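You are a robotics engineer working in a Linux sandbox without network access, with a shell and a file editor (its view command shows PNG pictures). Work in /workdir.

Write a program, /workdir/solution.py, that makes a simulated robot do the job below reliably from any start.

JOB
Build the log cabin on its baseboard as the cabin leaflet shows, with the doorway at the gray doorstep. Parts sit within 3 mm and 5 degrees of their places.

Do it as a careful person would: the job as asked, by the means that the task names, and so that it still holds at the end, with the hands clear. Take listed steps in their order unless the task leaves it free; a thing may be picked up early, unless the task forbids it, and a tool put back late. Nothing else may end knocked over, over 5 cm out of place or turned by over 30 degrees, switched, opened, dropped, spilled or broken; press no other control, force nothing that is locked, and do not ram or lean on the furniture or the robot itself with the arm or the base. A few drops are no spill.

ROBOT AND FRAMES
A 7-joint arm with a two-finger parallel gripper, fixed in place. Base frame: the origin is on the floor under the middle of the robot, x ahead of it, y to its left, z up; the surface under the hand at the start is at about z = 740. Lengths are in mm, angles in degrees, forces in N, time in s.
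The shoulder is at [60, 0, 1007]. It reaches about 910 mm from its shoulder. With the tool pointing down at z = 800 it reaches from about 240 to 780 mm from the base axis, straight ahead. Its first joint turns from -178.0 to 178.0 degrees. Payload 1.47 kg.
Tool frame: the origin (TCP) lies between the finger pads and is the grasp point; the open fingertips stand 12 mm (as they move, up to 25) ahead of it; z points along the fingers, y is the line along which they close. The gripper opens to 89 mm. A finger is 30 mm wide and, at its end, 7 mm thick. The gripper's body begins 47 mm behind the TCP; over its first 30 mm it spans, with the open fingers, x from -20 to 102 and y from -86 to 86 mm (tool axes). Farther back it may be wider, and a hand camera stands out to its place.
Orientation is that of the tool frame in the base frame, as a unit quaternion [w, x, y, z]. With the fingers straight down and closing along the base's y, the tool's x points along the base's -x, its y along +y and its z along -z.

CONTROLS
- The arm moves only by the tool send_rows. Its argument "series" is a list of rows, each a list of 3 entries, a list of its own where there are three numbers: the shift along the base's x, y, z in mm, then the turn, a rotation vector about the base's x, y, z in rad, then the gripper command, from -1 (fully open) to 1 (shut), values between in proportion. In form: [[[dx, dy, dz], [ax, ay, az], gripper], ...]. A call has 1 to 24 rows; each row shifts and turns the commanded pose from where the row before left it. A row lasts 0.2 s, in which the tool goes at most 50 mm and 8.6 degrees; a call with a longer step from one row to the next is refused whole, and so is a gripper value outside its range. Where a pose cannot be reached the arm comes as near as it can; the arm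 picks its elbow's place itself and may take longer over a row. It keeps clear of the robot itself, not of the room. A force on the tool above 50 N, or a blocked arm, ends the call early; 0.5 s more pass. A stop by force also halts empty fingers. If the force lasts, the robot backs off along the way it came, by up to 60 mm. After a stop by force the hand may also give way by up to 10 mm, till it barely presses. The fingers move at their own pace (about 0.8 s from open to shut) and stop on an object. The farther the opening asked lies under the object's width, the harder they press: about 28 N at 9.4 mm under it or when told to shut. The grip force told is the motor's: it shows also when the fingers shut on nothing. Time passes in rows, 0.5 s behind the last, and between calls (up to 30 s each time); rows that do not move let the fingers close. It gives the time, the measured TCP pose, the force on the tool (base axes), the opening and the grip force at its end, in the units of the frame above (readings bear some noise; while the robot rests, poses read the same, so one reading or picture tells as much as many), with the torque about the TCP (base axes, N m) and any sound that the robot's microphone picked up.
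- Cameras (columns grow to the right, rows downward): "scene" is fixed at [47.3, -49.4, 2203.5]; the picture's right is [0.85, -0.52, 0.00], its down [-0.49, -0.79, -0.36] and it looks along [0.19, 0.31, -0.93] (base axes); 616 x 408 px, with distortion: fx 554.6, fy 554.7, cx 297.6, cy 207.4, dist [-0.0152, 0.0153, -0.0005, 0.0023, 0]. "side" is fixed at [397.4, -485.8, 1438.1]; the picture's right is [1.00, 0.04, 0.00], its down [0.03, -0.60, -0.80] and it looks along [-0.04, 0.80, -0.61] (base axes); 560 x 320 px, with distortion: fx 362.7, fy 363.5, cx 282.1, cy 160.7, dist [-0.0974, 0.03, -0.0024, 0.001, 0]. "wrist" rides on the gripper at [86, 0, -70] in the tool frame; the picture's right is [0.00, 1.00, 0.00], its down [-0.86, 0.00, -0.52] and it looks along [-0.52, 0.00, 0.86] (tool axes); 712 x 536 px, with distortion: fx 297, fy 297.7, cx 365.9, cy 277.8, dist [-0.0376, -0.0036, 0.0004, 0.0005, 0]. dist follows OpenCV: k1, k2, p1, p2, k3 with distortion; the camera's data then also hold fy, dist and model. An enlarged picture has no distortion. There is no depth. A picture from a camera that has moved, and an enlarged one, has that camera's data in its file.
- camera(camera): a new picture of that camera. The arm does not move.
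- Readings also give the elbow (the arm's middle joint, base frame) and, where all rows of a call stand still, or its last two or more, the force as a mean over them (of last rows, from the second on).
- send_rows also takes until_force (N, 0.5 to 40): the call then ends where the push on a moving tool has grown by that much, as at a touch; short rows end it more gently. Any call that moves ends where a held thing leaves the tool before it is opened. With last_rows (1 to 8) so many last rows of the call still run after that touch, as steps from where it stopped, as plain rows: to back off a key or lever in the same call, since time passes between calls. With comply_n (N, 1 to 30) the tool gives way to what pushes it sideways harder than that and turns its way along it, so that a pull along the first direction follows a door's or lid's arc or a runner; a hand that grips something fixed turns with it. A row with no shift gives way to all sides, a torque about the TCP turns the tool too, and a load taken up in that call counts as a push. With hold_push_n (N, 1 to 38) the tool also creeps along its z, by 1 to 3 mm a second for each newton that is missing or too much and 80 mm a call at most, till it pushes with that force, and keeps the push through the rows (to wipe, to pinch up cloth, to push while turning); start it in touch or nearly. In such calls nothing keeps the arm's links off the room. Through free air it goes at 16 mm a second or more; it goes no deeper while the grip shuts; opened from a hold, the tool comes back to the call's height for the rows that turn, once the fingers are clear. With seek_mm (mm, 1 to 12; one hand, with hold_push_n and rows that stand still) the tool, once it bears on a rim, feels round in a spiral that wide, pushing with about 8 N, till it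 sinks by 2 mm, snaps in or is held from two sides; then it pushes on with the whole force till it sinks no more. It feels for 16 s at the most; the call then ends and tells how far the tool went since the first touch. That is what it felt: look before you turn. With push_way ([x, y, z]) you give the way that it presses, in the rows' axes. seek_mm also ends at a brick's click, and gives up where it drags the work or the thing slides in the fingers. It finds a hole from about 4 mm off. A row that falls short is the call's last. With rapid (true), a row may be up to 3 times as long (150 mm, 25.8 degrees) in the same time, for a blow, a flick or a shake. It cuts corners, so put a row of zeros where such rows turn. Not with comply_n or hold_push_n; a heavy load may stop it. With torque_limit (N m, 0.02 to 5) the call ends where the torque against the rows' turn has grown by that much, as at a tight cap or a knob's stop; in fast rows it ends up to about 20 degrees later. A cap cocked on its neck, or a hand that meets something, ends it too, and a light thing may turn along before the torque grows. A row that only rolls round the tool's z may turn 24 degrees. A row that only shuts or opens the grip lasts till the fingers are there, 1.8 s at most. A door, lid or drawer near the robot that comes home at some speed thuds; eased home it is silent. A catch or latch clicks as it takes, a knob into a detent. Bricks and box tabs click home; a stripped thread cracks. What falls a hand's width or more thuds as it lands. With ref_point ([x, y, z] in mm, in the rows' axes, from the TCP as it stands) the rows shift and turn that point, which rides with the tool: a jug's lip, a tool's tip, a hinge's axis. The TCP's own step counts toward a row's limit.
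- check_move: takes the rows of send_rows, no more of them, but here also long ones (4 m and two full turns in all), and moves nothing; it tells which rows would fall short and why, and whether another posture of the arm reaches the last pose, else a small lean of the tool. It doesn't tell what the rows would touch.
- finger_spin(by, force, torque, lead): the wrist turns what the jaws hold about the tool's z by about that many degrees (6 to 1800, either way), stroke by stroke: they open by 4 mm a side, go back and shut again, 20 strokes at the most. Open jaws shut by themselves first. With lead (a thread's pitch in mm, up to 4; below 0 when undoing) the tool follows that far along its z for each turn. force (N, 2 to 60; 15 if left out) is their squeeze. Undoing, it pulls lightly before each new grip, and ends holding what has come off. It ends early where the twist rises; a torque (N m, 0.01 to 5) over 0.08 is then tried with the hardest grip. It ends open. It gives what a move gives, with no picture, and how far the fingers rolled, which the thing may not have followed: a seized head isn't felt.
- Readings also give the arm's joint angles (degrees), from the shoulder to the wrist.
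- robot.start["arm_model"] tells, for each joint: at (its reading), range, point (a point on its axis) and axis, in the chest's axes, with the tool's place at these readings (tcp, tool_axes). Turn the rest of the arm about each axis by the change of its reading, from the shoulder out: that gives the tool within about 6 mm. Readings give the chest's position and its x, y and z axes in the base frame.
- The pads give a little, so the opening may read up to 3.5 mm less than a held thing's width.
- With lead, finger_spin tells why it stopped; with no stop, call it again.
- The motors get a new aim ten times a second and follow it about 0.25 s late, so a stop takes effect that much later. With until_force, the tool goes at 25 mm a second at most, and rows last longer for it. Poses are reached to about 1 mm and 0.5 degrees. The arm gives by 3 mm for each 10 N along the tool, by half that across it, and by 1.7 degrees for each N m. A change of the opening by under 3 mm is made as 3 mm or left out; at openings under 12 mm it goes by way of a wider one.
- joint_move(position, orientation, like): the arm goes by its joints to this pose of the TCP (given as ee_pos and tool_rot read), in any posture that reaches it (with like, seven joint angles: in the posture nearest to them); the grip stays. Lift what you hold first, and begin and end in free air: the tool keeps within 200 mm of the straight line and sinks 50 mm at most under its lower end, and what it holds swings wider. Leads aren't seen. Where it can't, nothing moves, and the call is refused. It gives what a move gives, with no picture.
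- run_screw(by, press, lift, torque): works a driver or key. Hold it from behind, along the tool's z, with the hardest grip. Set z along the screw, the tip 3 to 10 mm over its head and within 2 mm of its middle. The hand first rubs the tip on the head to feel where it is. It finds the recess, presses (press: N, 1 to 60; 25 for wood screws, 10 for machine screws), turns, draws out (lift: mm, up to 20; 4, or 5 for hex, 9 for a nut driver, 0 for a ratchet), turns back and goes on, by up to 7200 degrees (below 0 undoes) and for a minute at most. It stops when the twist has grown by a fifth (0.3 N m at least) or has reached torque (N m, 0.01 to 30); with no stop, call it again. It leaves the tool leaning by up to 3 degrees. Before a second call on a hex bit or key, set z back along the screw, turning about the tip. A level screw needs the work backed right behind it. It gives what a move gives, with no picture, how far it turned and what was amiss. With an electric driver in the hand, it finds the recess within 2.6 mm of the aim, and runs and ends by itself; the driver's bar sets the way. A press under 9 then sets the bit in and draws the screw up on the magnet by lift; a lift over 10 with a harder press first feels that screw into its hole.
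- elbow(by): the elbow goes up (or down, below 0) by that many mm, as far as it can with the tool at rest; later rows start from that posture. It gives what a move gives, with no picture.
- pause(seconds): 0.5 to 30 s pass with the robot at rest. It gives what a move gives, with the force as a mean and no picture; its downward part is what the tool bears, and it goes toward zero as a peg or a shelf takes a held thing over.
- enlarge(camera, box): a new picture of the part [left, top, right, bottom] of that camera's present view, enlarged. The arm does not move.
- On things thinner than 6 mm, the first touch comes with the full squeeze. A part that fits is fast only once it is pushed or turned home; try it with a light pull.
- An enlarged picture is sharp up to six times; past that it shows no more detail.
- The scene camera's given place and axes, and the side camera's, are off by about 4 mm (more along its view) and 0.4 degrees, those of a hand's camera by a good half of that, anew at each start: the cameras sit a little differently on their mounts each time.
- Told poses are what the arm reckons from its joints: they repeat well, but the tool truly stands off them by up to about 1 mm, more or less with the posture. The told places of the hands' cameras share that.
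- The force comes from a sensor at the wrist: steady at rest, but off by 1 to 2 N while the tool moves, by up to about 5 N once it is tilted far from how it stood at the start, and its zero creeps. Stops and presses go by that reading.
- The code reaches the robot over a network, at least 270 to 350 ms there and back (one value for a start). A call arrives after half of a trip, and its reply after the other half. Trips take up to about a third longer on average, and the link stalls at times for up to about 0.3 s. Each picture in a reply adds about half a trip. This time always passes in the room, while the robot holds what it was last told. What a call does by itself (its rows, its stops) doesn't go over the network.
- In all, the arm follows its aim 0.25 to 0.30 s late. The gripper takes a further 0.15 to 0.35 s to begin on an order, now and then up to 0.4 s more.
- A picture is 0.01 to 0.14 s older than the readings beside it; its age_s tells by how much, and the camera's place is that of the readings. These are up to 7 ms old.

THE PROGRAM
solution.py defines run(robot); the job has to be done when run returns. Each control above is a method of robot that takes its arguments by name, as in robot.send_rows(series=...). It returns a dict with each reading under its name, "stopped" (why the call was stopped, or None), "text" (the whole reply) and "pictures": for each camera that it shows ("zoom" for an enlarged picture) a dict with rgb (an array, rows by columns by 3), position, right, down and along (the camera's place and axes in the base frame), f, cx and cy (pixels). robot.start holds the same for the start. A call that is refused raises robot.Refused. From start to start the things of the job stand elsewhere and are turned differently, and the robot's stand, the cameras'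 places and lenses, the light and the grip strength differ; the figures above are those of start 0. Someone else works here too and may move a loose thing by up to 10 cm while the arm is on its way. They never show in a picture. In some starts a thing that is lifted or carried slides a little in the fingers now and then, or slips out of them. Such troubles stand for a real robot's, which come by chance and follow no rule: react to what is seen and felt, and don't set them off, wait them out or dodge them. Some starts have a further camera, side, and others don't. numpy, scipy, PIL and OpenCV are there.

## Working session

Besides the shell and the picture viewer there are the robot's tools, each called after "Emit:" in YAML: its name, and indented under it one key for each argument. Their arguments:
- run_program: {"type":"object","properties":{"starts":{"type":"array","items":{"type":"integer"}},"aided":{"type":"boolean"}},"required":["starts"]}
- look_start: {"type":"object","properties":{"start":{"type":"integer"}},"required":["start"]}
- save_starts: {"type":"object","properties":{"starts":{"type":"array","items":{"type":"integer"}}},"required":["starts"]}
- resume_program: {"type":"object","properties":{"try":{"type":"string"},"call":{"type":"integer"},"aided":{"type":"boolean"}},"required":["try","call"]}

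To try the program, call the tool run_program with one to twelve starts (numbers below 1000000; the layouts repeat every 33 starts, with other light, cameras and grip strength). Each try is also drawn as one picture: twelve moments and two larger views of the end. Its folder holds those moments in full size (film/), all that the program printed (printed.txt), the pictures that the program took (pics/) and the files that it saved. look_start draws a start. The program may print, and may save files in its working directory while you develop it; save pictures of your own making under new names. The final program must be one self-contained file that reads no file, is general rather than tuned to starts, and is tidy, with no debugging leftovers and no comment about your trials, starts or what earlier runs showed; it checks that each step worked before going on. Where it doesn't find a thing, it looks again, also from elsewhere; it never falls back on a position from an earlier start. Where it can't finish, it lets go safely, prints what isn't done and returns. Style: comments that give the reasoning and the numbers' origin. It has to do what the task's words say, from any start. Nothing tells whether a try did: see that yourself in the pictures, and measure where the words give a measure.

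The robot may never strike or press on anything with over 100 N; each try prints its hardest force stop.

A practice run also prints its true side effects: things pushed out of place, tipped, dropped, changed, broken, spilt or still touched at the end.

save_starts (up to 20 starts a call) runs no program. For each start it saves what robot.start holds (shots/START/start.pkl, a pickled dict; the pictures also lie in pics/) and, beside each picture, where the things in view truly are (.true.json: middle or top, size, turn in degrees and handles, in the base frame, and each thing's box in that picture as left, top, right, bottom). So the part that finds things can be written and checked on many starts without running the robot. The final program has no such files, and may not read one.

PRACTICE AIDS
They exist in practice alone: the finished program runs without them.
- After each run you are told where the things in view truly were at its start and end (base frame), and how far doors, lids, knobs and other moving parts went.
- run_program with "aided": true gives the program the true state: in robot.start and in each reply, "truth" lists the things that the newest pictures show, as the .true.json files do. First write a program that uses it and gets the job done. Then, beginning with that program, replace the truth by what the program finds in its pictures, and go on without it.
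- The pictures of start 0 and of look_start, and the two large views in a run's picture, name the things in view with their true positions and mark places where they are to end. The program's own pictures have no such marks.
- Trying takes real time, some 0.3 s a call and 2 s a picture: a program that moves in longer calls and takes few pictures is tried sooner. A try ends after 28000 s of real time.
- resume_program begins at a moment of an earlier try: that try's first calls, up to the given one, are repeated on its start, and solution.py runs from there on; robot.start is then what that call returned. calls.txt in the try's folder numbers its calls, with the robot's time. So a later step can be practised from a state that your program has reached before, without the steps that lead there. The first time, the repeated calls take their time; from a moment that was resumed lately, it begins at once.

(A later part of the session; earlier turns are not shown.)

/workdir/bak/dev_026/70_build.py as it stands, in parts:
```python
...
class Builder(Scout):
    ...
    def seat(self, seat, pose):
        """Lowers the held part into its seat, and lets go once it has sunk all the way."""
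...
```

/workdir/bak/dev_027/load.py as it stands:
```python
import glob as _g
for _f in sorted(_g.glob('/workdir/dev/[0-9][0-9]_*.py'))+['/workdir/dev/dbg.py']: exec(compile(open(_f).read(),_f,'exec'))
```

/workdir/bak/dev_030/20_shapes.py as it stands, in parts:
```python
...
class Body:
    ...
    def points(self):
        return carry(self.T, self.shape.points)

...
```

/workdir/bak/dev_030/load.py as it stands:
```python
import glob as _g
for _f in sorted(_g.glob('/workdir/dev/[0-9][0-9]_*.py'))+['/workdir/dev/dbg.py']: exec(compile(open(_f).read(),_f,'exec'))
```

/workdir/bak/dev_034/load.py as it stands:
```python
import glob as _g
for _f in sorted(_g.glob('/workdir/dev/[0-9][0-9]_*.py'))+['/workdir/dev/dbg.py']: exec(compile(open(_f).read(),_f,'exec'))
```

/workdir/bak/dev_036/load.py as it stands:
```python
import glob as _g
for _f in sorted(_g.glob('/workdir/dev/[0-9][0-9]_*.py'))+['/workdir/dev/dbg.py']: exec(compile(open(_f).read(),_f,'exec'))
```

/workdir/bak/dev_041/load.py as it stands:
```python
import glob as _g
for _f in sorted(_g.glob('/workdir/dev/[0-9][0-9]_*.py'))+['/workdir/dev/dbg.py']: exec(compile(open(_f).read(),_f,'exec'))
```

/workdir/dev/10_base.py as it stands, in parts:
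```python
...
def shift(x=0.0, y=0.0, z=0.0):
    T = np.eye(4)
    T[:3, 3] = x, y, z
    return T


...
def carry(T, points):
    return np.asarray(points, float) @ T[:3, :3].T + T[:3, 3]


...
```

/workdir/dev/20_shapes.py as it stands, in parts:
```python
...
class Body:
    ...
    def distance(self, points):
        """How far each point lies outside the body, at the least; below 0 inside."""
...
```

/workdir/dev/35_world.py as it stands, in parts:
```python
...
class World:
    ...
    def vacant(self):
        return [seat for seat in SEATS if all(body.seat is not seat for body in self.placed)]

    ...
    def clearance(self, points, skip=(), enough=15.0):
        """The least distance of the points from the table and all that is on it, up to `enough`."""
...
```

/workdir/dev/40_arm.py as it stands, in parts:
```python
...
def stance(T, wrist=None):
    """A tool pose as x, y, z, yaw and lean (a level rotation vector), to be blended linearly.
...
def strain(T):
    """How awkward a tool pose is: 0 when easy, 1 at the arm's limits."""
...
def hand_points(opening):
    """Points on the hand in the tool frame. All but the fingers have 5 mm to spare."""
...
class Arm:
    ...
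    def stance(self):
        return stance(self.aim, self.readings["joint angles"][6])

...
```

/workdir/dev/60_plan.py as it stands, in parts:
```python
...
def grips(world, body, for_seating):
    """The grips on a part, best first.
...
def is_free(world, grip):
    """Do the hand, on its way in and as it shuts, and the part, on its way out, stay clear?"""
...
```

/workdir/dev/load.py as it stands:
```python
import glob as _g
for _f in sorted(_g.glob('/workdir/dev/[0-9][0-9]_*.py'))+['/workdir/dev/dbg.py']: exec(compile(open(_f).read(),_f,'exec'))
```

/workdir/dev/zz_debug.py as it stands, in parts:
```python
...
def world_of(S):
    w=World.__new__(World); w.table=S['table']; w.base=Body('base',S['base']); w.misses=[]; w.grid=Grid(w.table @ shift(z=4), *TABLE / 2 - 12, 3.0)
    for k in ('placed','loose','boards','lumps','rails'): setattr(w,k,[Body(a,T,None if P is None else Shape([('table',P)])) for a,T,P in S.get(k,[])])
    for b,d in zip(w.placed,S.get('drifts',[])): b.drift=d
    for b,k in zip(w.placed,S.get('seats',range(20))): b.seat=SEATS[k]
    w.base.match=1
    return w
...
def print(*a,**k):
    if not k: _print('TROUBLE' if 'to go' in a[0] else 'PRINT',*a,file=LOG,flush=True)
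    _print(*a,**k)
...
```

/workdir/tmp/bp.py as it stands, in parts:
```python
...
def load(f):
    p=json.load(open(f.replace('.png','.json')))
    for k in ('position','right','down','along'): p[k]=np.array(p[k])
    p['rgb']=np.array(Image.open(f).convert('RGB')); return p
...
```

Emit:
run_program:
  starts: [66,67,68,69,70,71,72,73,74,75,76]

```text
start 66: the program ran to its end; ended at 1732 s after 985 calls; force stops 0; side effects: none; picture: runs/041_start66/film.png
truly, at the start (base frame, mm): cabin baseboard middle [309.0, 384.0, 755.0], turned -64.0 degrees; end wall log middle [-76.0, 570.0, 759.0], turned -72.0 degrees; end wall log middle [45.0, 472.0, 759.0], turned -45.0 degrees; doorway log middle [189.0, 540.0, 759.0], turned 102.0 degrees; doorway log middle [247.0, 622.0, 759.0], turned 45.0 degrees; long wall log middle [11.0, 704.0, 759.0], turned -42.0 degrees; end wall log middle [-27.0, 607.0, 759.0], turned -45.0 degrees; end wall log middle [76.0, 503.0, 759.0], turned -45.0 degrees; doorway log middle [580.0, 30.0, 759.0], turned 86.0 degrees; doorway log middle [672.0, 129.0, 759.0], turned 95.0 degrees; long wall log middle [92.0, 679.0, 759.0], turned -45.0 degrees; end wall log middle [5.0, 639.0, 759.0], turned -45.0 degrees; end wall log middle [108.0, 535.0, 759.0], turned -45.0 degrees; long wall log middle [70.0, 750.0, 759.0], turned -42.0 degrees; long wall log middle [156.0, 742.0, 759.0], turned -45.0 degrees; cabin gable middle [568.0, 265.0, 775.0], turned -48.0 degrees
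truly, at the end (base frame, mm): cabin baseboard middle [309.0, 384.0, 755.0], turned -64.0 degrees; end wall log middle [349.0, 320.0, 790.0], turned -154.0 degrees; end wall log middle [282.0, 456.0, 771.0], turned -154.0 degrees; doorway log middle [307.0, 319.0, 780.0], turned 115.0 degrees; doorway log middle [307.0, 321.0, 800.0], turned 116.0 degrees; long wall log middle [350.0, 404.0, 780.0], turned 116.0 degrees; end wall log middle [283.0, 456.0, 809.0], turned -154.0 degrees; end wall log middle [349.0, 320.0, 771.0], turned -154.0 degrees; doorway log middle [257.0, 423.0, 780.0], turned -64.0 degrees; doorway log middle [257.0, 423.0, 800.0], turned -64.0 degrees; long wall log middle [282.0, 371.0, 819.0], turned -64.0 degrees; end wall log middle [350.0, 320.0, 809.0], turned -154.0 degrees; end wall log middle [283.0, 456.0, 790.0], turned -154.0 degrees; long wall log middle [351.0, 404.0, 819.0], turned 116.0 degrees; long wall log middle [350.0, 405.0, 800.0], turned 116.0 degrees; cabin gable middle [283.0, 455.0, 845.0], turned 26.0 degrees
With 18 parts to go: stopped in row 4: the held thing left the tool; the commanded pose is now the measured one.
With 18 parts to go: the long log has slid in the fingers.
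With 3 parts to go: stopped in row 7: the held thing left the tool; the commanded pose is now the measured one.
With 3 parts to go: stopped in row 15: the arm was blocked (arm near the robot's body); the commanded pose is now the measured one.
The cabin is built; each part was seen in its seat.

start 67: the program ran to its end; ended at 1609 s after 896 calls; force stops 0; side effects: none; picture: runs/041_start67/film.png
truly, at the start (base frame, mm): cabin baseboard middle [410.0, 372.0, 755.0], turned -43.0 degrees; end wall log middle [-14.0, 467.0, 747.0], turned -50.0 degrees; end wall log middle [137.0, 392.0, 759.0], turned 127.0 degrees; doorway log middle [329.0, 482.0, 747.0], turned -130.0 degrees; doorway log middle [322.0, 563.0, 759.0], turned 48.0 degrees; long wall log middle [133.0, 577.0, 759.0], turned -42.0 degrees; end wall log middle [49.0, 532.0, 759.0], turned -42.0 degrees; end wall log middle [158.0, 435.0, 759.0], turned -42.0 degrees; doorway log middle [566.0, -98.0, 750.0], turned -37.0 degrees; doorway log middle [738.0, 26.0, 747.0], turned 65.0 degrees; long wall log middle [163.0, 611.0, 759.0], turned -42.0 degrees; end wall log middle [79.0, 566.0, 759.0], turned -42.0 degrees; end wall log middle [188.0, 469.0, 759.0], turned -42.0 degrees; long wall log middle [193.0, 645.0, 759.0], turned -42.0 degrees; long wall log middle [251.0, 718.0, 747.0], turned -40.0 degrees; cabin gable middle [619.0, 227.0, 775.0], turned -44.0 degrees
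truly, at the end (base frame, mm): cabin baseboard middle [410.0, 372.0, 755.0], turned -43.0 degrees; end wall log middle [472.0, 326.0, 809.0], turned -133.0 degrees; end wall log middle [360.0, 429.0, 771.0], turned 47.0 degrees; doorway log middle [347.0, 389.0, 800.0], turned -43.0 degrees; doorway log middle [432.0, 311.0, 780.0], turned 137.0 degrees; long wall log middle [441.0, 405.0, 780.0], turned 137.0 degrees; end wall log middle [471.0, 326.0, 790.0], turned -133.0 degrees; end wall log middle [471.0, 326.0, 771.0], turned -133.0 degrees; doorway log middle [348.0, 389.0, 780.0], turned -42.0 degrees; doorway log middle [431.0, 311.0, 800.0], turned 137.0 degrees; long wall log middle [441.0, 406.0, 800.0], turned 137.0 degrees; end wall log middle [360.0, 430.0, 809.0], turned -133.0 degrees; end wall log middle [360.0, 430.0, 790.0], turned -133.0 degrees; long wall log middle [441.0, 406.0, 819.0], turned 137.0 degrees; long wall log middle [389.0, 350.0, 819.0], turned 137.0 degrees; cabin gable middle [359.0, 430.0, 845.0], turned 47.0 degrees
The cabin is built; each part was seen in its seat.

start 68: the program ran to its end; ended at 1356 s after 785 calls; force stops 0; side effects: none; picture: runs/041_start68/film.png
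truly, at the start (base frame, mm): cabin baseboard middle [449.0, 179.0, 755.0], turned -95.0 degrees; end wall log middle [315.0, 542.0, 759.0], turned -89.0 degrees; end wall log middle [317.0, 396.0, 759.0], turned -89.0 degrees; doorway log middle [468.0, 362.0, 759.0], turned 1.0 degrees; doorway log middle [568.0, 363.0, 759.0], turned 1.0 degrees; long wall log middle [451.0, 511.0, 759.0], turned -89.0 degrees; end wall log middle [360.0, 543.0, 759.0], turned -89.0 degrees; end wall log middle [362.0, 397.0, 759.0], turned -89.0 degrees; doorway log middle [364.0, -301.0, 753.0], turned -131.0 degrees; doorway log middle [408.0, -255.0, 759.0], turned -96.0 degrees; long wall log middle [496.0, 512.0, 759.0], turned -89.0 degrees; end wall log middle [414.0, 620.0, 758.0], turned -81.0 degrees; end wall log middle [407.0, 398.0, 759.0], turned -89.0 degrees; long wall log middle [535.0, 536.0, 759.0], turned -90.0 degrees; long wall log middle [586.0, 513.0, 759.0], turned -89.0 degrees; cabin gable middle [537.0, -177.0, 775.0], turned 94.0 degrees
truly, at the end (base frame, mm): cabin baseboard middle [449.0, 179.0, 755.0], turned -95.0 degrees; end wall log middle [450.0, 102.0, 790.0], turned 175.0 degrees; end wall log middle [464.0, 254.0, 771.0], turned 175.0 degrees; doorway log middle [414.0, 124.0, 780.0], turned 85.0 degrees; doorway log middle [424.0, 238.0, 800.0], turned -95.0 degrees; long wall log middle [495.0, 175.0, 780.0], turned -95.0 degrees; end wall log middle [463.0, 254.0, 809.0], turned 175.0 degrees; end wall log middle [451.0, 102.0, 771.0], turned 175.0 degrees; doorway log middle [414.0, 125.0, 800.0], turned 85.0 degrees; doorway log middle [425.0, 239.0, 780.0], turned -95.0 degrees; long wall log middle [495.0, 175.0, 800.0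], turned -95.0 degrees; end wall log middle [450.0, 103.0, 809.0], turned 175.0 degrees; end wall log middle [464.0, 254.0, 790.0], turned 175.0 degrees; long wall log middle [494.0, 175.0, 819.0], turned 85.0 degrees; long wall log middle [418.0, 182.0, 819.0], turned -95.0 degrees; cabin gable middle [463.0, 254.0, 845.0], turned 175.0 degrees
The cabin is built; each part was seen in its seat.

start 69: the program ran to its end; ended at 1272 s after 742 calls; force stops 0; side effects: none; picture: runs/041_start69/film.png
truly, at the start (base frame, mm): cabin baseboard middle [304.0, 470.0, 755.0], turned -49.0 degrees; end wall log middle [-100.0, 597.0, 759.0], turned -43.0 degrees; end wall log middle [7.0, 497.0, 759.0], turned -43.0 degrees; doorway log middle [132.0, 627.0, 759.0], turned -40.0 degrees; doorway log middle [204.0, 655.0, 759.0], turned 47.0 degrees; long wall log middle [16.0, 673.0, 759.0], turned -43.0 degrees; end wall log middle [-69.0, 630.0, 759.0], turned -43.0 degrees; end wall log middle [37.0, 530.0, 759.0], turned -43.0 degrees; doorway log middle [545.0, 65.0, 759.0], turned 115.0 degrees; doorway log middle [648.0, 170.0, 759.0], turned 99.0 degrees; long wall log middle [-7.0, 774.0, 759.0], turned 140.0 degrees; end wall log middle [-39.0, 662.0, 759.0], turned -43.0 degrees; end wall log middle [68.0, 563.0, 759.0], turned -43.0 degrees; long wall log middle [78.0, 739.0, 759.0], turned -43.0 degrees; long wall log middle [108.0, 772.0, 759.0], turned -43.0 degrees; cabin gable middle [523.0, 296.0, 775.0], turned -46.0 degrees
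truly, at the end (base frame, mm): cabin baseboard middle [304.0, 470.0, 755.0], turned -49.0 degrees; end wall log middle [360.0, 418.0, 790.0], turned -139.0 degrees; end wall log middle [260.0, 532.0, 771.0], turned -139.0 degrees; doorway log middle [244.0, 493.0, 800.0], turned -49.0 degrees; doorway log middle [319.0, 407.0, 800.0], turned 131.0 degrees; long wall log middle [339.0, 499.0, 780.0], turned 131.0 degrees; end wall log middle [260.0, 532.0, 809.0], turned -139.0 degrees; end wall log middle [360.0, 418.0, 771.0], turned -139.0 degrees; doorway log middle [243.0, 494.0, 780.0], turned -49.0 degrees; doorway log middle [319.0, 406.0, 780.0], turned 131.0 degrees; long wall log middle [282.0, 450.0, 819.0], turned -49.0 degrees; end wall log middle [360.0, 417.0, 809.0], turned -139.0 degrees; end wall log middle [260.0, 533.0, 790.0], turned -139.0 degrees; long wall log middle [338.0, 500.0, 800.0], turned 131.0 degrees; long wall log middle [338.0, 499.0, 819.0], turned 131.0 degrees; cabin gable middle [260.0, 531.0, 845.0], turned 41.0 degrees
The cabin is built; each part was seen in its seat.

start 70: the program ran to its end; ended at 1484 s after 908 calls; force stops 0; side effects: none; picture: runs/041_start70/film.png
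truly, at the start (base frame, mm): cabin baseboard middle [473.0, -29.0, 755.0], turned -89.0 degrees; end wall log middle [309.0, 331.0, 759.0], turned -88.0 degrees; end wall log middle [314.0, 185.0, 759.0], turned -88.0 degrees; doorway log middle [465.0, 153.0, 759.0], turned 2.0 degrees; doorway log middle [565.0, 156.0, 759.0], turned 2.0 degrees; long wall log middle [447.0, 379.0, 759.0], turned -87.0 degrees; end wall log middle [354.0, 332.0, 759.0], turned -88.0 degrees; end wall log middle [346.0, 188.0, 759.0], turned 94.0 degrees; doorway log middle [391.0, -458.0, 759.0], turned -130.0 degrees; doorway log middle [525.0, -457.0, 759.0], turned -134.0 degrees; long wall log middle [490.0, 304.0, 759.0], turned -88.0 degrees; end wall log middle [414.0, 370.0, 759.0], turned -83.0 degrees; end wall log middle [404.0, 188.0, 759.0], turned -88.0 degrees; long wall log middle [535.0, 305.0, 759.0], turned -88.0 degrees; long wall log middle [580.0, 307.0, 759.0], turned -88.0 degrees; cabin gable middle [551.0, -278.0, 775.0], turned -93.0 degrees
truly, at the end (base frame, mm): cabin baseboard middle [473.0, -29.0, 755.0], turned -89.0 degrees; end wall log middle [309.0, 331.0, 759.0], turned -88.0 degrees; end wall log middle [481.0, 48.0, 771.0], turned -179.0 degrees; doorway log middle [443.0, 29.0, 781.0], turned -89.0 degrees; doorway log middle [528.0, 132.0, 759.0], turned 0.0 degrees; long wall log middle [447.0, 379.0, 759.0], turned -87.0 degrees; end wall log middle [354.0, 332.0, 759.0], turned -88.0 degrees; end wall log middle [482.0, -104.0, 771.0], turned 1.0 degrees; doorway log middle [391.0, -458.0, 759.0], turned -130.0 degrees; doorway log middle [525.0, -457.0, 759.0], turned -134.0 degrees; long wall log middle [519.0, -28.0,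 781.0], turned 91.0 degrees; end wall log middle [414.0, 370.0, 759.0], turned -83.0 degrees; end wall log middle [404.0, 188.0, 759.0], turned -88.0 degrees; long wall log middle [535.0, 305.0, 759.0], turned -88.0 degrees; long wall log middle [580.0, 307.0, 759.0], turned -88.0 degrees; cabin gable middle [551.0, -278.0, 775.0], turned -93.0 degrees
With 16 parts to go: the doorway log slipped out.
Not done: the right doorway log of course 2 isn't in; the left end log of course 3 isn't in; the right end log of course 3 isn't in; the back long log of course 4 isn't in; the left doorway log of course 4 isn't in; the right doorway log of course 4 isn't in; the left end log of course 5 isn't in; the right end log of course 5 isn't in; the back long log of course 6 isn't in; the front long log of course 6 isn't in; the left gable of course 7 isn't in; the right gable of course 7 isn't in; the lower back roof slat isn't in; the lower front roof slat isn't in; the upper back roof slat isn't in; the upper front roof slat isn't in.

start 71: the program ran to its end; ended at 1779 s after 1017 calls; force stops 0; side effects: none; picture: runs/041_start71/film.png
truly, at the start (base frame, mm): cabin baseboard middle [389.0, 404.0, 755.0], turned -49.0 degrees; end wall log middle [-27.0, 523.0, 759.0], turned -43.0 degrees; end wall log middle [61.0, 418.0, 759.0], turned -71.0 degrees; doorway log middle [218.0, 496.0, 759.0], turned -80.0 degrees; doorway log middle [277.0, 584.0, 759.0], turned 47.0 degrees; long wall log middle [89.0, 600.0, 759.0], turned -43.0 degrees; end wall log middle [3.0, 556.0, 759.0], turned -43.0 degrees; end wall log middle [111.0, 458.0, 759.0], turned -43.0 degrees; doorway log middle [488.0, -24.0, 750.0], turned 141.0 degrees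; doorway log middle [585.0, 15.0, 759.0], turned -80.0 degrees; long wall log middle [119.0, 634.0, 759.0], turned -43.0 degrees; end wall log middle [34.0, 590.0, 759.0], turned -43.0 degrees; end wall log middle [141.0, 491.0, 759.0], turned -43.0 degrees; long wall log middle [149.0, 667.0, 759.0], turned -43.0 degrees; long wall log middle [180.0, 700.0, 759.0], turned -43.0 degrees; cabin gable middle [587.0, 255.0, 775.0], turned -45.0 degrees
truly, at the end (base frame, mm): cabin baseboard middle [389.0, 404.0, 755.0], turned -49.0 degrees; end wall log middle [445.0, 352.0, 790.0], turned -139.0 degrees; end wall log middle [345.0, 466.0, 771.0], turned -139.0 degrees; doorway log middle [404.0, 341.0, 780.0], turned 131.0 degrees; doorway log middle [328.0, 427.0, 800.0], turned -49.0 degrees; long wall log middle [423.0, 434.0, 780.0], turned 131.0 degrees; end wall log middle [345.0, 466.0, 809.0], turned -139.0 degrees; end wall log middle [445.0, 352.0, 771.0], turned -139.0 degrees; doorway log middle [328.0, 427.0, 780.0], turned -49.0 degrees; doorway log middle [404.0, 341.0, 800.0], turned 130.0 degrees; long wall log middle [423.0, 434.0, 800.0], turned 131.0 degrees; end wall log middle [445.0, 352.0, 809.0], turned -139.0 degrees; end wall log middle [345.0, 466.0, 790.0], turned -139.0 degrees; long wall log middle [423.0, 434.0, 819.0], turned 131.0 degrees; long wall log middle [366.0, 384.0, 819.0], turned 131.0 degrees; cabin gable middle [344.0, 465.0, 845.0], turned 41.0 degrees
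With 13 parts to go: the long log has slid in the fingers.
With 12 parts to go: stopped in row 5: the held thing left the tool; the commanded pose is now the measured one.
With 1 parts to go: stopped in row 11: the held thing left the tool; the commanded pose is now the measured one.
With 1 parts to go: there is no free way for the hand.
The cabin is built; each part was seen in its seat.

start 72: the program ran to its end; ended at 1627 s after 929 calls; force stops 0; side effects: none; picture: runs/041_start72/film.png
truly, at the start (base frame, mm): cabin baseboard middle [446.0, 372.0, 755.0], turned -46.0 degrees; end wall log middle [2.0, 563.0, 759.0], turned -21.0 degrees; end wall log middle [166.0, 426.0, 759.0], turned -43.0 degrees; doorway log middle [341.0, 512.0, 759.0], turned -147.0 degrees; doorway log middle [364.0, 583.0, 759.0], turned 47.0 degrees; long wall log middle [175.0, 602.0, 759.0], turned -43.0 degrees; end wall log middle [90.0, 559.0, 759.0], turned -43.0 degrees; end wall log middle [197.0, 459.0, 759.0], turned -43.0 degrees; doorway log middle [699.0, 26.0, 759.0], turned -111.0 degrees; doorway log middle [803.0, 101.0, 759.0], turned -178.0 degrees; long wall log middle [206.0, 635.0, 759.0], turned -43.0 degrees; end wall log middle [121.0, 592.0, 759.0], turned -43.0 degrees; end wall log middle [227.0, 492.0, 759.0], turned -43.0 degrees; long wall log middle [237.0, 668.0, 759.0], turned -43.0 degrees; long wall log middle [268.0, 701.0, 759.0], turned -43.0 degrees; cabin gable middle [669.0, 240.0, 775.0], turned -48.0 degrees
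truly, at the end (base frame, mm): cabin baseboard middle [446.0, 372.0, 755.0], turned -46.0 degrees; end wall log middle [399.0, 431.0, 809.0], turned -136.0 degrees; end wall log middle [399.0, 432.0, 771.0], turned -136.0 degrees; doorway log middle [385.0, 392.0, 780.0], turned -45.0 degrees; doorway log middle [385.0, 392.0, 800.0], turned -45.0 degrees; long wall log middle [479.0, 404.0, 780.0], turned 134.0 degrees; end wall log middle [505.0, 322.0, 790.0], turned -136.0 degrees; end wall log middle [505.0, 323.0, 771.0], turned -136.0 degrees; doorway log middle [464.0, 310.0, 780.0], turned 134.0 degrees; doorway log middle [465.0, 310.0, 800.0], turned 134.0 degrees; long wall log middle [479.0, 403.0, 800.0], turned 134.0 degrees; end wall log middle [504.0, 322.0, 809.0], turned -136.0 degrees; end wall log middle [399.0, 432.0, 790.0], turned -136.0 degrees; long wall log middle [479.0, 403.0, 819.0], turned 134.0 degrees; long wall log middle [424.0, 350.0, 819.0], turned 134.0 degrees; cabin gable middle [399.0, 431.0, 845.0], turned 44.0 degrees
With 16 parts to go: stopped in row 12: the held thing left the tool; the commanded pose is now the measured one.
With 9 parts to go: stopped in row 8: the held thing left the tool; the commanded pose is now the measured one.
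The cabin is built; each part was seen in its seat.

start 73: the program ran to its end; ended at 1490 s after 847 calls; force stops 0; side effects: none; picture: runs/041_start73/film.png
truly, at the start (base frame, mm): cabin baseboard middle [399.0, -50.0, 755.0], turned -101.0 degrees; end wall log middle [269.0, 334.0, 759.0], turned -88.0 degrees; end wall log middle [274.0, 188.0, 759.0], turned -88.0 degrees; doorway log middle [425.0, 156.0, 759.0], turned 2.0 degrees; doorway log middle [525.0, 159.0, 759.0], turned 2.0 degrees; long wall log middle [405.0, 306.0, 759.0], turned -88.0 degrees; end wall log middle [314.0, 400.0, 759.0], turned -86.0 degrees; end wall log middle [313.0, 197.0, 759.0], turned -84.0 degrees; doorway log middle [235.0, -482.0, 755.0], turned 132.0 degrees; doorway log middle [381.0, -471.0, 759.0], turned 35.0 degrees; long wall log middle [450.0, 307.0, 759.0], turned -88.0 degrees; end wall log middle [359.0, 337.0, 759.0], turned -88.0 degrees; end wall log middle [364.0, 191.0, 759.0], turned -88.0 degrees; long wall log middle [495.0, 308.0, 759.0], turned -88.0 degrees; long wall log middle [548.0, 398.0, 759.0], turned 76.0 degrees; cabin gable middle [492.0, -302.0, 775.0], turned -85.0 degrees
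truly, at the end (base frame, mm): cabin baseboard middle [399.0, -50.0, 755.0], turned -101.0 degrees; end wall log middle [393.0, -126.0, 790.0], turned 169.0 degrees; end wall log middle [420.0, 24.0, 771.0], turned 169.0 degrees; doorway log middle [379.0, 12.0, 780.0], turned -100.0 degrees; doorway log middle [358.0, -101.0, 780.0], turned 80.0 degrees; long wall log middle [444.0, -58.0, 780.0], turned 80.0 degrees; end wall log middle [392.0, -126.0, 809.0], turned 170.0 degrees; end wall log middle [392.0, -126.0, 771.0], turned 170.0 degrees; doorway log middle [379.0, 12.0, 800.0], turned -100.0 degrees; doorway log middle [358.0, -101.0, 800.0], turned 79.0 degrees; long wall log middle [443.0, -58.0, 800.0], turned 80.0 degrees; end wall log middle [419.0, 24.0, 809.0], turned 170.0 degrees; end wall log middle [420.0, 23.0, 790.0], turned 169.0 degrees; long wall log middle [442.0, -58.0, 819.0], turned 79.0 degrees; long wall log middle [367.0, -44.0, 819.0], turned 79.0 degrees; cabin gable middle [418.0, 23.0, 845.0], turned -10.0 degrees
With 14 parts to go: stopped in row 6: the force on the tool changed by as much as was asked; the commanded pose now lies on the row's line, as far along as the tool got.
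With 14 parts to go: the end log isn't where it was seen.
The cabin is built; each part was seen in its seat.

start 74: the program ran to its end; ended at 1417 s after 792 calls; force stops 0; side effects: none; picture: runs/041_start74/film.png
truly, at the start (base frame, mm): cabin baseboard middle [318.0, 417.0, 755.0], turned -45.0 degrees; end wall log middle [-83.0, 587.0, 759.0], turned -47.0 degrees; end wall log middle [56.0, 463.0, 759.0], turned -45.0 degrees; doorway log middle [188.0, 544.0, 759.0], turned 45.0 degrees; doorway log middle [258.0, 615.0, 759.0], turned 45.0 degrees; long wall log middle [71.0, 639.0, 759.0], turned -45.0 degrees; end wall log middle [-16.0, 598.0, 759.0], turned -45.0 degrees; end wall log middle [88.0, 495.0, 759.0], turned -45.0 degrees; doorway log middle [524.0, 40.0, 759.0], turned 49.0 degrees; doorway log middle [591.0, 115.0, 759.0], turned 49.0 degrees; long wall log middle [103.0, 671.0, 759.0], turned -45.0 degrees; end wall log middle [16.0, 630.0, 759.0], turned -45.0 degrees; end wall log middle [119.0, 527.0, 759.0], turned -45.0 degrees; long wall log middle [134.0, 703.0, 759.0], turned -45.0 degrees; long wall log middle [166.0, 735.0, 759.0], turned -45.0 degrees; cabin gable middle [534.0, 292.0, 775.0], turned -41.0 degrees
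truly, at the end (base frame, mm): cabin baseboard middle [318.0, 417.0, 755.0], turned -45.0 degrees; end wall log middle [270.0, 476.0, 809.0], turned -135.0 degrees; end wall log middle [270.0, 477.0, 771.0], turned -135.0 degrees; doorway log middle [257.0, 436.0, 800.0], turned -45.0 degrees; doorway log middle [338.0, 355.0, 800.0], turned 134.0 degrees; long wall log middle [351.0, 450.0, 780.0], turned 135.0 degrees; end wall log middle [378.0, 369.0, 790.0], turned -135.0 degrees; end wall log middle [378.0, 369.0, 771.0], turned -135.0 degrees; doorway log middle [256.0, 437.0, 780.0], turned -46.0 degrees; doorway log middle [338.0, 356.0, 780.0], turned 135.0 degrees; long wall log middle [351.0, 449.0, 800.0], turned -45.0 degrees; end wall log middle [378.0, 369.0, 809.0], turned -135.0 degrees; end wall log middle [270.0, 476.0, 790.0], turned -135.0 degrees; long wall log middle [351.0, 450.0, 819.0], turned 135.0 degrees; long wall log middle [297.0, 396.0, 819.0], turned 135.0 degrees; cabin gable middle [270.0, 477.0, 845.0], turned 45.0 degrees
With 13 parts to go: the long log has slid in the fingers.
The cabin is built; each part was seen in its seat.

start 75: the program ran to its end; ended at 1712 s after 971 calls; force stops 0; side effects: none; picture: runs/041_start75/film.png
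truly, at the start (base frame, mm): cabin baseboard middle [506.0, 106.0, 755.0], turned -94.0 degrees; end wall log middle [293.0, 548.0, 759.0], turned -131.0 degrees; end wall log middle [315.0, 352.0, 759.0], turned -90.0 degrees; doorway log middle [507.0, 296.0, 759.0], turned 91.0 degrees; doorway log middle [561.0, 261.0, 747.0], turned 167.0 degrees; long wall log middle [450.0, 465.0, 759.0], turned -90.0 degrees; end wall log middle [360.0, 498.0, 759.0], turned -90.0 degrees; end wall log middle [360.0, 352.0, 759.0], turned -90.0 degrees; doorway log middle [301.0, -335.0, 759.0], turned 60.0 degrees; doorway log middle [390.0, -338.0, 759.0], turned -161.0 degrees; long wall log middle [495.0, 465.0, 759.0], turned -90.0 degrees; end wall log middle [405.0, 498.0, 759.0], turned -90.0 degrees; end wall log middle [405.0, 352.0, 759.0], turned -90.0 degrees; long wall log middle [540.0, 465.0, 759.0], turned -90.0 degrees; long wall log middle [585.0, 465.0, 759.0], turned -90.0 degrees; cabin gable middle [530.0, -140.0, 775.0], turned -87.0 degrees
truly, at the end (base frame, mm): cabin baseboard middle [505.0, 106.0, 755.0], turned -94.0 degrees; end wall log middle [518.0, 182.0, 809.0], turned 176.0 degrees; end wall log middle [518.0, 182.0, 771.0], turned 176.0 degrees; doorway log middle [479.0, 166.0, 800.0], turned -93.0 degrees; doorway log middle [472.0, 52.0, 800.0], turned 86.0 degrees; long wall log middle [551.0, 105.0, 780.0], turned 86.0 degrees; end wall log middle [509.0, 31.0, 790.0], turned 176.0 degrees; end wall log middle [509.0, 31.0, 771.0], turned 176.0 degrees; doorway log middle [479.0, 166.0, 780.0], turned -93.0 degrees; doorway log middle [472.0, 52.0, 780.0], turned 86.0 degrees; long wall log middle [551.0, 104.0, 800.0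], turned 86.0 degrees; end wall log middle [509.0, 31.0, 809.0], turned 176.0 degrees; end wall log middle [518.0, 182.0, 790.0], turned 177.0 degrees; long wall log middle [551.0, 104.0, 819.0], turned 87.0 degrees; long wall log middle [475.0, 108.0, 819.0], turned 86.0 degrees; cabin gable middle [518.0, 181.0, 845.0], turned -4.0 degrees
With 7 parts to go: stopped in row 13: the held thing left the tool; the commanded pose is now the measured one.
With 1 parts to go: stopped in row 6: the held thing left the tool; the commanded pose is now the measured one.
The cabin is built; each part was seen in its seat.

start 76: the program ran to its end; ended at 1354 s after 773 calls; force stops 0; side effects: none; picture: runs/041_start76/film.png
truly, at the start (base frame, mm): cabin baseboard middle [500.0, 122.0, 755.0], turned -85.0 degrees; end wall log middle [314.0, 550.0, 759.0], turned -94.0 degrees; end wall log middle [316.0, 346.0, 759.0], turned -91.0 degrees; doorway log middle [466.0, 307.0, 759.0], turned -1.0 degrees; doorway log middle [566.0, 305.0, 759.0], turned -1.0 degrees; long wall log middle [453.0, 457.0, 759.0], turned -91.0 degrees; end wall log middle [365.0, 532.0, 759.0], turned 75.0 degrees; end wall log middle [361.0, 345.0, 759.0], turned -91.0 degrees; doorway log middle [374.0, -322.0, 759.0], turned 9.0 degrees; doorway log middle [569.0, -310.0, 759.0], turned 93.0 degrees; long wall log middle [498.0, 456.0, 759.0], turned -91.0 degrees; end wall log middle [408.0, 490.0, 759.0], turned -91.0 degrees; end wall log middle [406.0, 345.0, 759.0], turned -91.0 degrees; long wall log middle [543.0, 456.0, 759.0], turned -91.0 degrees; long wall log middle [588.0, 455.0, 759.0], turned -91.0 degrees; cabin gable middle [532.0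, -137.0, 775.0], turned -85.0 degrees
truly, at the end (base frame, mm): cabin baseboard middle [500.0, 122.0, 755.0], turned -85.0 degrees; end wall log middle [501.0, 198.0, 809.0], turned -175.0 degrees; end wall log middle [501.0, 198.0, 771.0], turned -175.0 degrees; doorway log middle [474.0, 62.0, 780.0], turned 94.0 degrees; doorway log middle [465.0, 176.0, 800.0], turned -85.0 degrees; long wall log middle [545.0, 125.0, 780.0], turned 95.0 degrees; end wall log middle [514.0, 47.0, 809.0], turned 5.0 degrees; end wall log middle [514.0, 46.0, 771.0], turned -175.0 degrees; doorway log middle [465.0, 176.0, 780.0], turned -85.0 degrees; doorway log middle [474.0, 63.0, 800.0], turned 95.0 degrees; long wall log middle [545.0, 125.0, 800.0], turned 95.0 degrees; end wall log middle [514.0, 47.0, 790.0], turned -175.0 degrees; end wall log middle [501.0, 198.0, 790.0], turned -175.0 degrees; long wall log middle [545.0, 126.0, 819.0], turned 95.0 degrees; long wall log middle [470.0, 120.0, 819.0], turned 95.0 degrees; cabin gable middle [502.0, 198.0, 845.0], turned 5.0 degrees
The cabin is built; each part was seen in its seat.
```

```bash
cd /workdir; sed -n 18,60p runs/041_start70/log.txt | cut -c1-200; echo ...; tail -12 runs/041_start70/log.txt | cut -c1-200
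```

```text
138 == right end log of course 1 off 0.23 [-0.7  0.1  0.1 -0.1  0.  -0.4] m 0.67 t 249
138 fetch back long log of course 2
144  examine long [489.8 303.3 759.2] yaw 91.8 pitch -0.0 roll 0.0 m 0.59
153  pick long [489.4 303.6 759.2] yaw 91.7 pitch 0.0 roll 0.0 m 0.67 hold [-7.   0.  17.7] lean 0 open 26.4 -> 14.4
157  line_up dhold [-0.11, 0.0, -0.16, 0.0, 0.03, 0.02] m 0.73 dbase [0.3, -0.21, 0.02] m 0.80
   h 0.4 True
170 == back long log of course 2 off 0.15 [-0.3  0.2  0.3 -0.4  0.   0. ] m 0.79 t 310
170 fetch left doorway log of course 2
176  examine door [464.7 152.4 759.2] yaw -178.1 pitch -0.0 roll 0.0 m 0.78
185  pick door [464.4 152.4 759.2] yaw -178.0 pitch -0.0 roll 0.0 m 0.65 hold [13.   0.  17.7] lean 0 open 26.4 -> 14.4
188  line_up dhold [1.35, -0.05, -0.78, -0.0, 0.72, 0.05] m 0.68 dbase [0.01, 0.28, 0.05] m 0.78
   h 0.5 True
202 == left doorway log of course 2 off 0.25 [0.4 0.1 0.7 0.  0.4 0.3] m 0.73 t 366
202 fetch right doorway log of course 2
209  examine door [564.6 155.7 759.2] yaw -178.1 pitch -0.0 roll 0.0 m 0.77
219  pick door [564.4 155.6 759.2] yaw -178.2 pitch -0.0 roll 0.0 m 0.59 hold [13.  -0.  17.7] lean 0 open 26.4 -> 14.4
226  put door [527.3 131.8 759.4] yaw -179.6 pitch 0.1 roll 0.1 m 0.59
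226 fetch right doorway log of course 2
232  examine door [527.2 131.8 759.2] yaw -179.6 pitch -0.0 roll -0.0 m 0.74
241  pick door [526.9 131.8 759.2] yaw -179.7 pitch -0.0 roll -0.0 m 0.58 hold [13.  -0.  17.7] lean 0 open 26.4 -> 14.4
248  put door [526.4 131.8 759.4] yaw -179.6 pitch -0.0 roll -0.1 m 0.58
248 fetch right doorway log of course 2
254  examine door [526.8 131.7 759.2] yaw -179.7 pitch -0.0 roll -0.0 m 0.75
264  pick door [526.9 131.7 759.2] yaw -179.8 pitch -0.0 roll -0.0 m 0.56 hold [13.  -0.  17.7] lean 0 open 26.4 -> 14.4
271  put door [526.9 131.7 758.9] yaw -179.6 pitch -0.1 roll 0.2 m 0.56
271 fetch right doorway log of course 2
277  examine door [526.5 131.8 759.2] yaw -179.7 pitch -0.0 roll -0.0 m 0.76
286  pick door [526.5 131.7 759.2] yaw -179.8 pitch -0.0 roll -0.0 m 0.56 hold [13.  -0.  17.7] lean 0 open 26.4 -> 14.4
   ! 288 send_rows stopped in row 1: the held thing left the tool; the commanded pose is now the measured one [0.4, 0.7, 0.0]
   SLIP at [513.3 131.1 806.2] t 501.6 since grip 5.7 opening 0.0
TROUBLE With 16 parts to go: the doorway log slipped out.
289  stock: missing {'door': 1} surplus {}
325  stock done: missing {} surplus {} []
325 fetch right doorway log of course 2
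331 == back long log of course 2 off 0.29 [-0.3  0.2  0.8 -0.3 -0.   0.1] m 0.79 t 568
337 == left doorway log of course 2 off 0.18 [0.3 0.2 0.4 0.  0.6 0.4] m 0.75 t 576
337 fetch right doorway log of course 2
343  examine door [523.  132.5 759.2] yaw -179.4 pitch -0.0 roll -0.0 m 0.74
352  pick door [522.9 132.4 759.2] yaw -179.5 pitch -0.0 roll -0.0 m 0.59 hold [13.  -0.  17.7] lean 0 open 26.4 -> 14.4
359  put door [526.4 131.5 759.3] yaw -179.6 pitch -0.0 roll -0.1 m 0.59
359 fetch right doorway log of course 2
366  examine door [527.1 131.4 759.2] yaw -179.8 pitch -0.0 roll -0.0 m 0.74
376  pick door [526.8 131.6 759.2] yaw -179.9 pitch -0.0 roll -0.0 m 0.61 hold [13.  -0.  17.7] lean 0 open 26.4 -> 14.4
...
855  pick door [527.2 132.2 759.1] yaw 180.0 pitch -0.0 roll -0.0 m 0.58 hold [13.  -0.  17.7] lean 0 open 26.4 -> 14.4
862  put door [527.7 131.7 759.4] yaw -179.4 pitch -0.0 roll -0.2 m 0.58
862 fetch right doorway log of course 2
868  examine door [527.7 131.8 759.1] yaw -179.5 pitch -0.0 roll -0.0 m 0.74
878  pick door [527.4 131.9 759.1] yaw -179.6 pitch -0.0 roll -0.0 m 0.57 hold [13.  -0.  17.7] lean 0 open 26.4 -> 14.4
885  put door [526.6 131.5 759. ] yaw -179.5 pitch -0.0 roll 0.2 m 0.57
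885 fetch right doorway log of course 2
891  examine door [527.3 131.6 759.1] yaw -179.5 pitch -0.0 roll -0.0 m 0.75
900  pick door [526.3 131.5 759.1] yaw -179.6 pitch -0.0 roll -0.0 m 0.54 hold [13.  -0.  17.7] lean 0 open 26.4 -> 14.4
907  put door [526.2 131.7 759.1] yaw -179.6 pitch 0.1 roll -0.2 m 0.54
PRINT Not done: the right doorway log of course 2 isn't in; the left end log of course 3 isn't in; the right end log of course 3 isn't in; the back long log of course 4 isn't in; the left doorway log 
END
```

```bash
cd /workdir; cat > tmp/t55.py <<'EOF'
exec(open('/workdir/dev/load.py').read())
w=world_of('runs/041_start70/s0226.pkl'); seat=w.vacant[0]; print(seat.name)
b=min([b for b in w.loose if b.kind=='door'],key=lambda p:math.dist(p.middle,[527,131,759])); b.match=.7
for g in list(grips(w,b,True))[:6]:
    T=w.base.T@seat.T@inv(g.hold); hand=hand_points(round(g.width+8))
    print(is_free(w,g),stance(T),strain(T),[round(w.clearance(carry(T@shift(z=-k),hand),[b],2),1) for k in (0,10,25)])
    P=carry(T,hand)
    print([(o.kind,o.distance(P).min().round(1)) for o in w.obstacles+w.boards if o.distance(P).min()<3])
for l in w.lumps: print(carry(inv(w.table),l.points[::2])[:,:2].round().tolist())
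print(carry(inv(w.table),w.base.T[:3,3]))
EOF
python3 tmp/t55.py; head -3 runs/041_start70/log.txt
```

```text
right doorway log of course 2
False [443.2  -74.19 798.81 -89.56  -0.02  -0.07] 0.0 [np.float64(2.0), np.float64(2.0), 2]
[]
False [443.16 -69.19 798.81 -89.56  -0.02  -0.07] 0.0 [np.float64(2.0), np.float64(2.0), 2]
[]
False [443.24 -79.19 798.81 -89.56  -0.02  -0.07] 0.0 [np.float64(2.0), np.float64(2.0), 2]
[]
False [443.12 -64.19 798.81 -89.56  -0.02  -0.07] 0.0 [np.float64(2.0), np.float64(2.0), 2]
[]
False [443.17 -69.85 801.04 -89.57 -10.02  -0.15] 0.0 [np.float64(2.0), np.float64(2.0), 2]
[]
False [443.23 -78.52 801.04 -89.56   9.98   0.01] 0.0 [np.float64(2.0), 2, 2]
[]
[[170.0, 98.0], [170.0, 179.0], [158.0, 188.0], [-244.0, 203.0], [-262.0, 194.0], [-253.0, 101.0], [-241.0, 92.0], [158.0, 89.0]]
[[626.0, 89.0], [626.0, 122.0], [551.0, 188.0], [287.0, 203.0], [215.0, 191.0], [203.0, 182.0], [212.0, 101.0], [224.0, 92.0]]
[[-355.0, 179.0], [-367.0, 188.0], [-475.0, 191.0], [-529.0, 188.0], [-541.0, 173.0], [-511.0, 146.0], [-448.0, 143.0], [-388.0, 146.0], [-376.0, 152.0]]
[  0.7  -64.99  21.2 ]
   unwind 19 [81.2, -13.4, -140.4, 85.1, -8.7, 84.7, 6.0] [-62.9, 10.5, -2.6, 85.6, 0.3, 83.9, -0.2] clock: 35.5
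ee_pos: [281.6, -481.4, 1079.8]
tool_rot: [0.002
```

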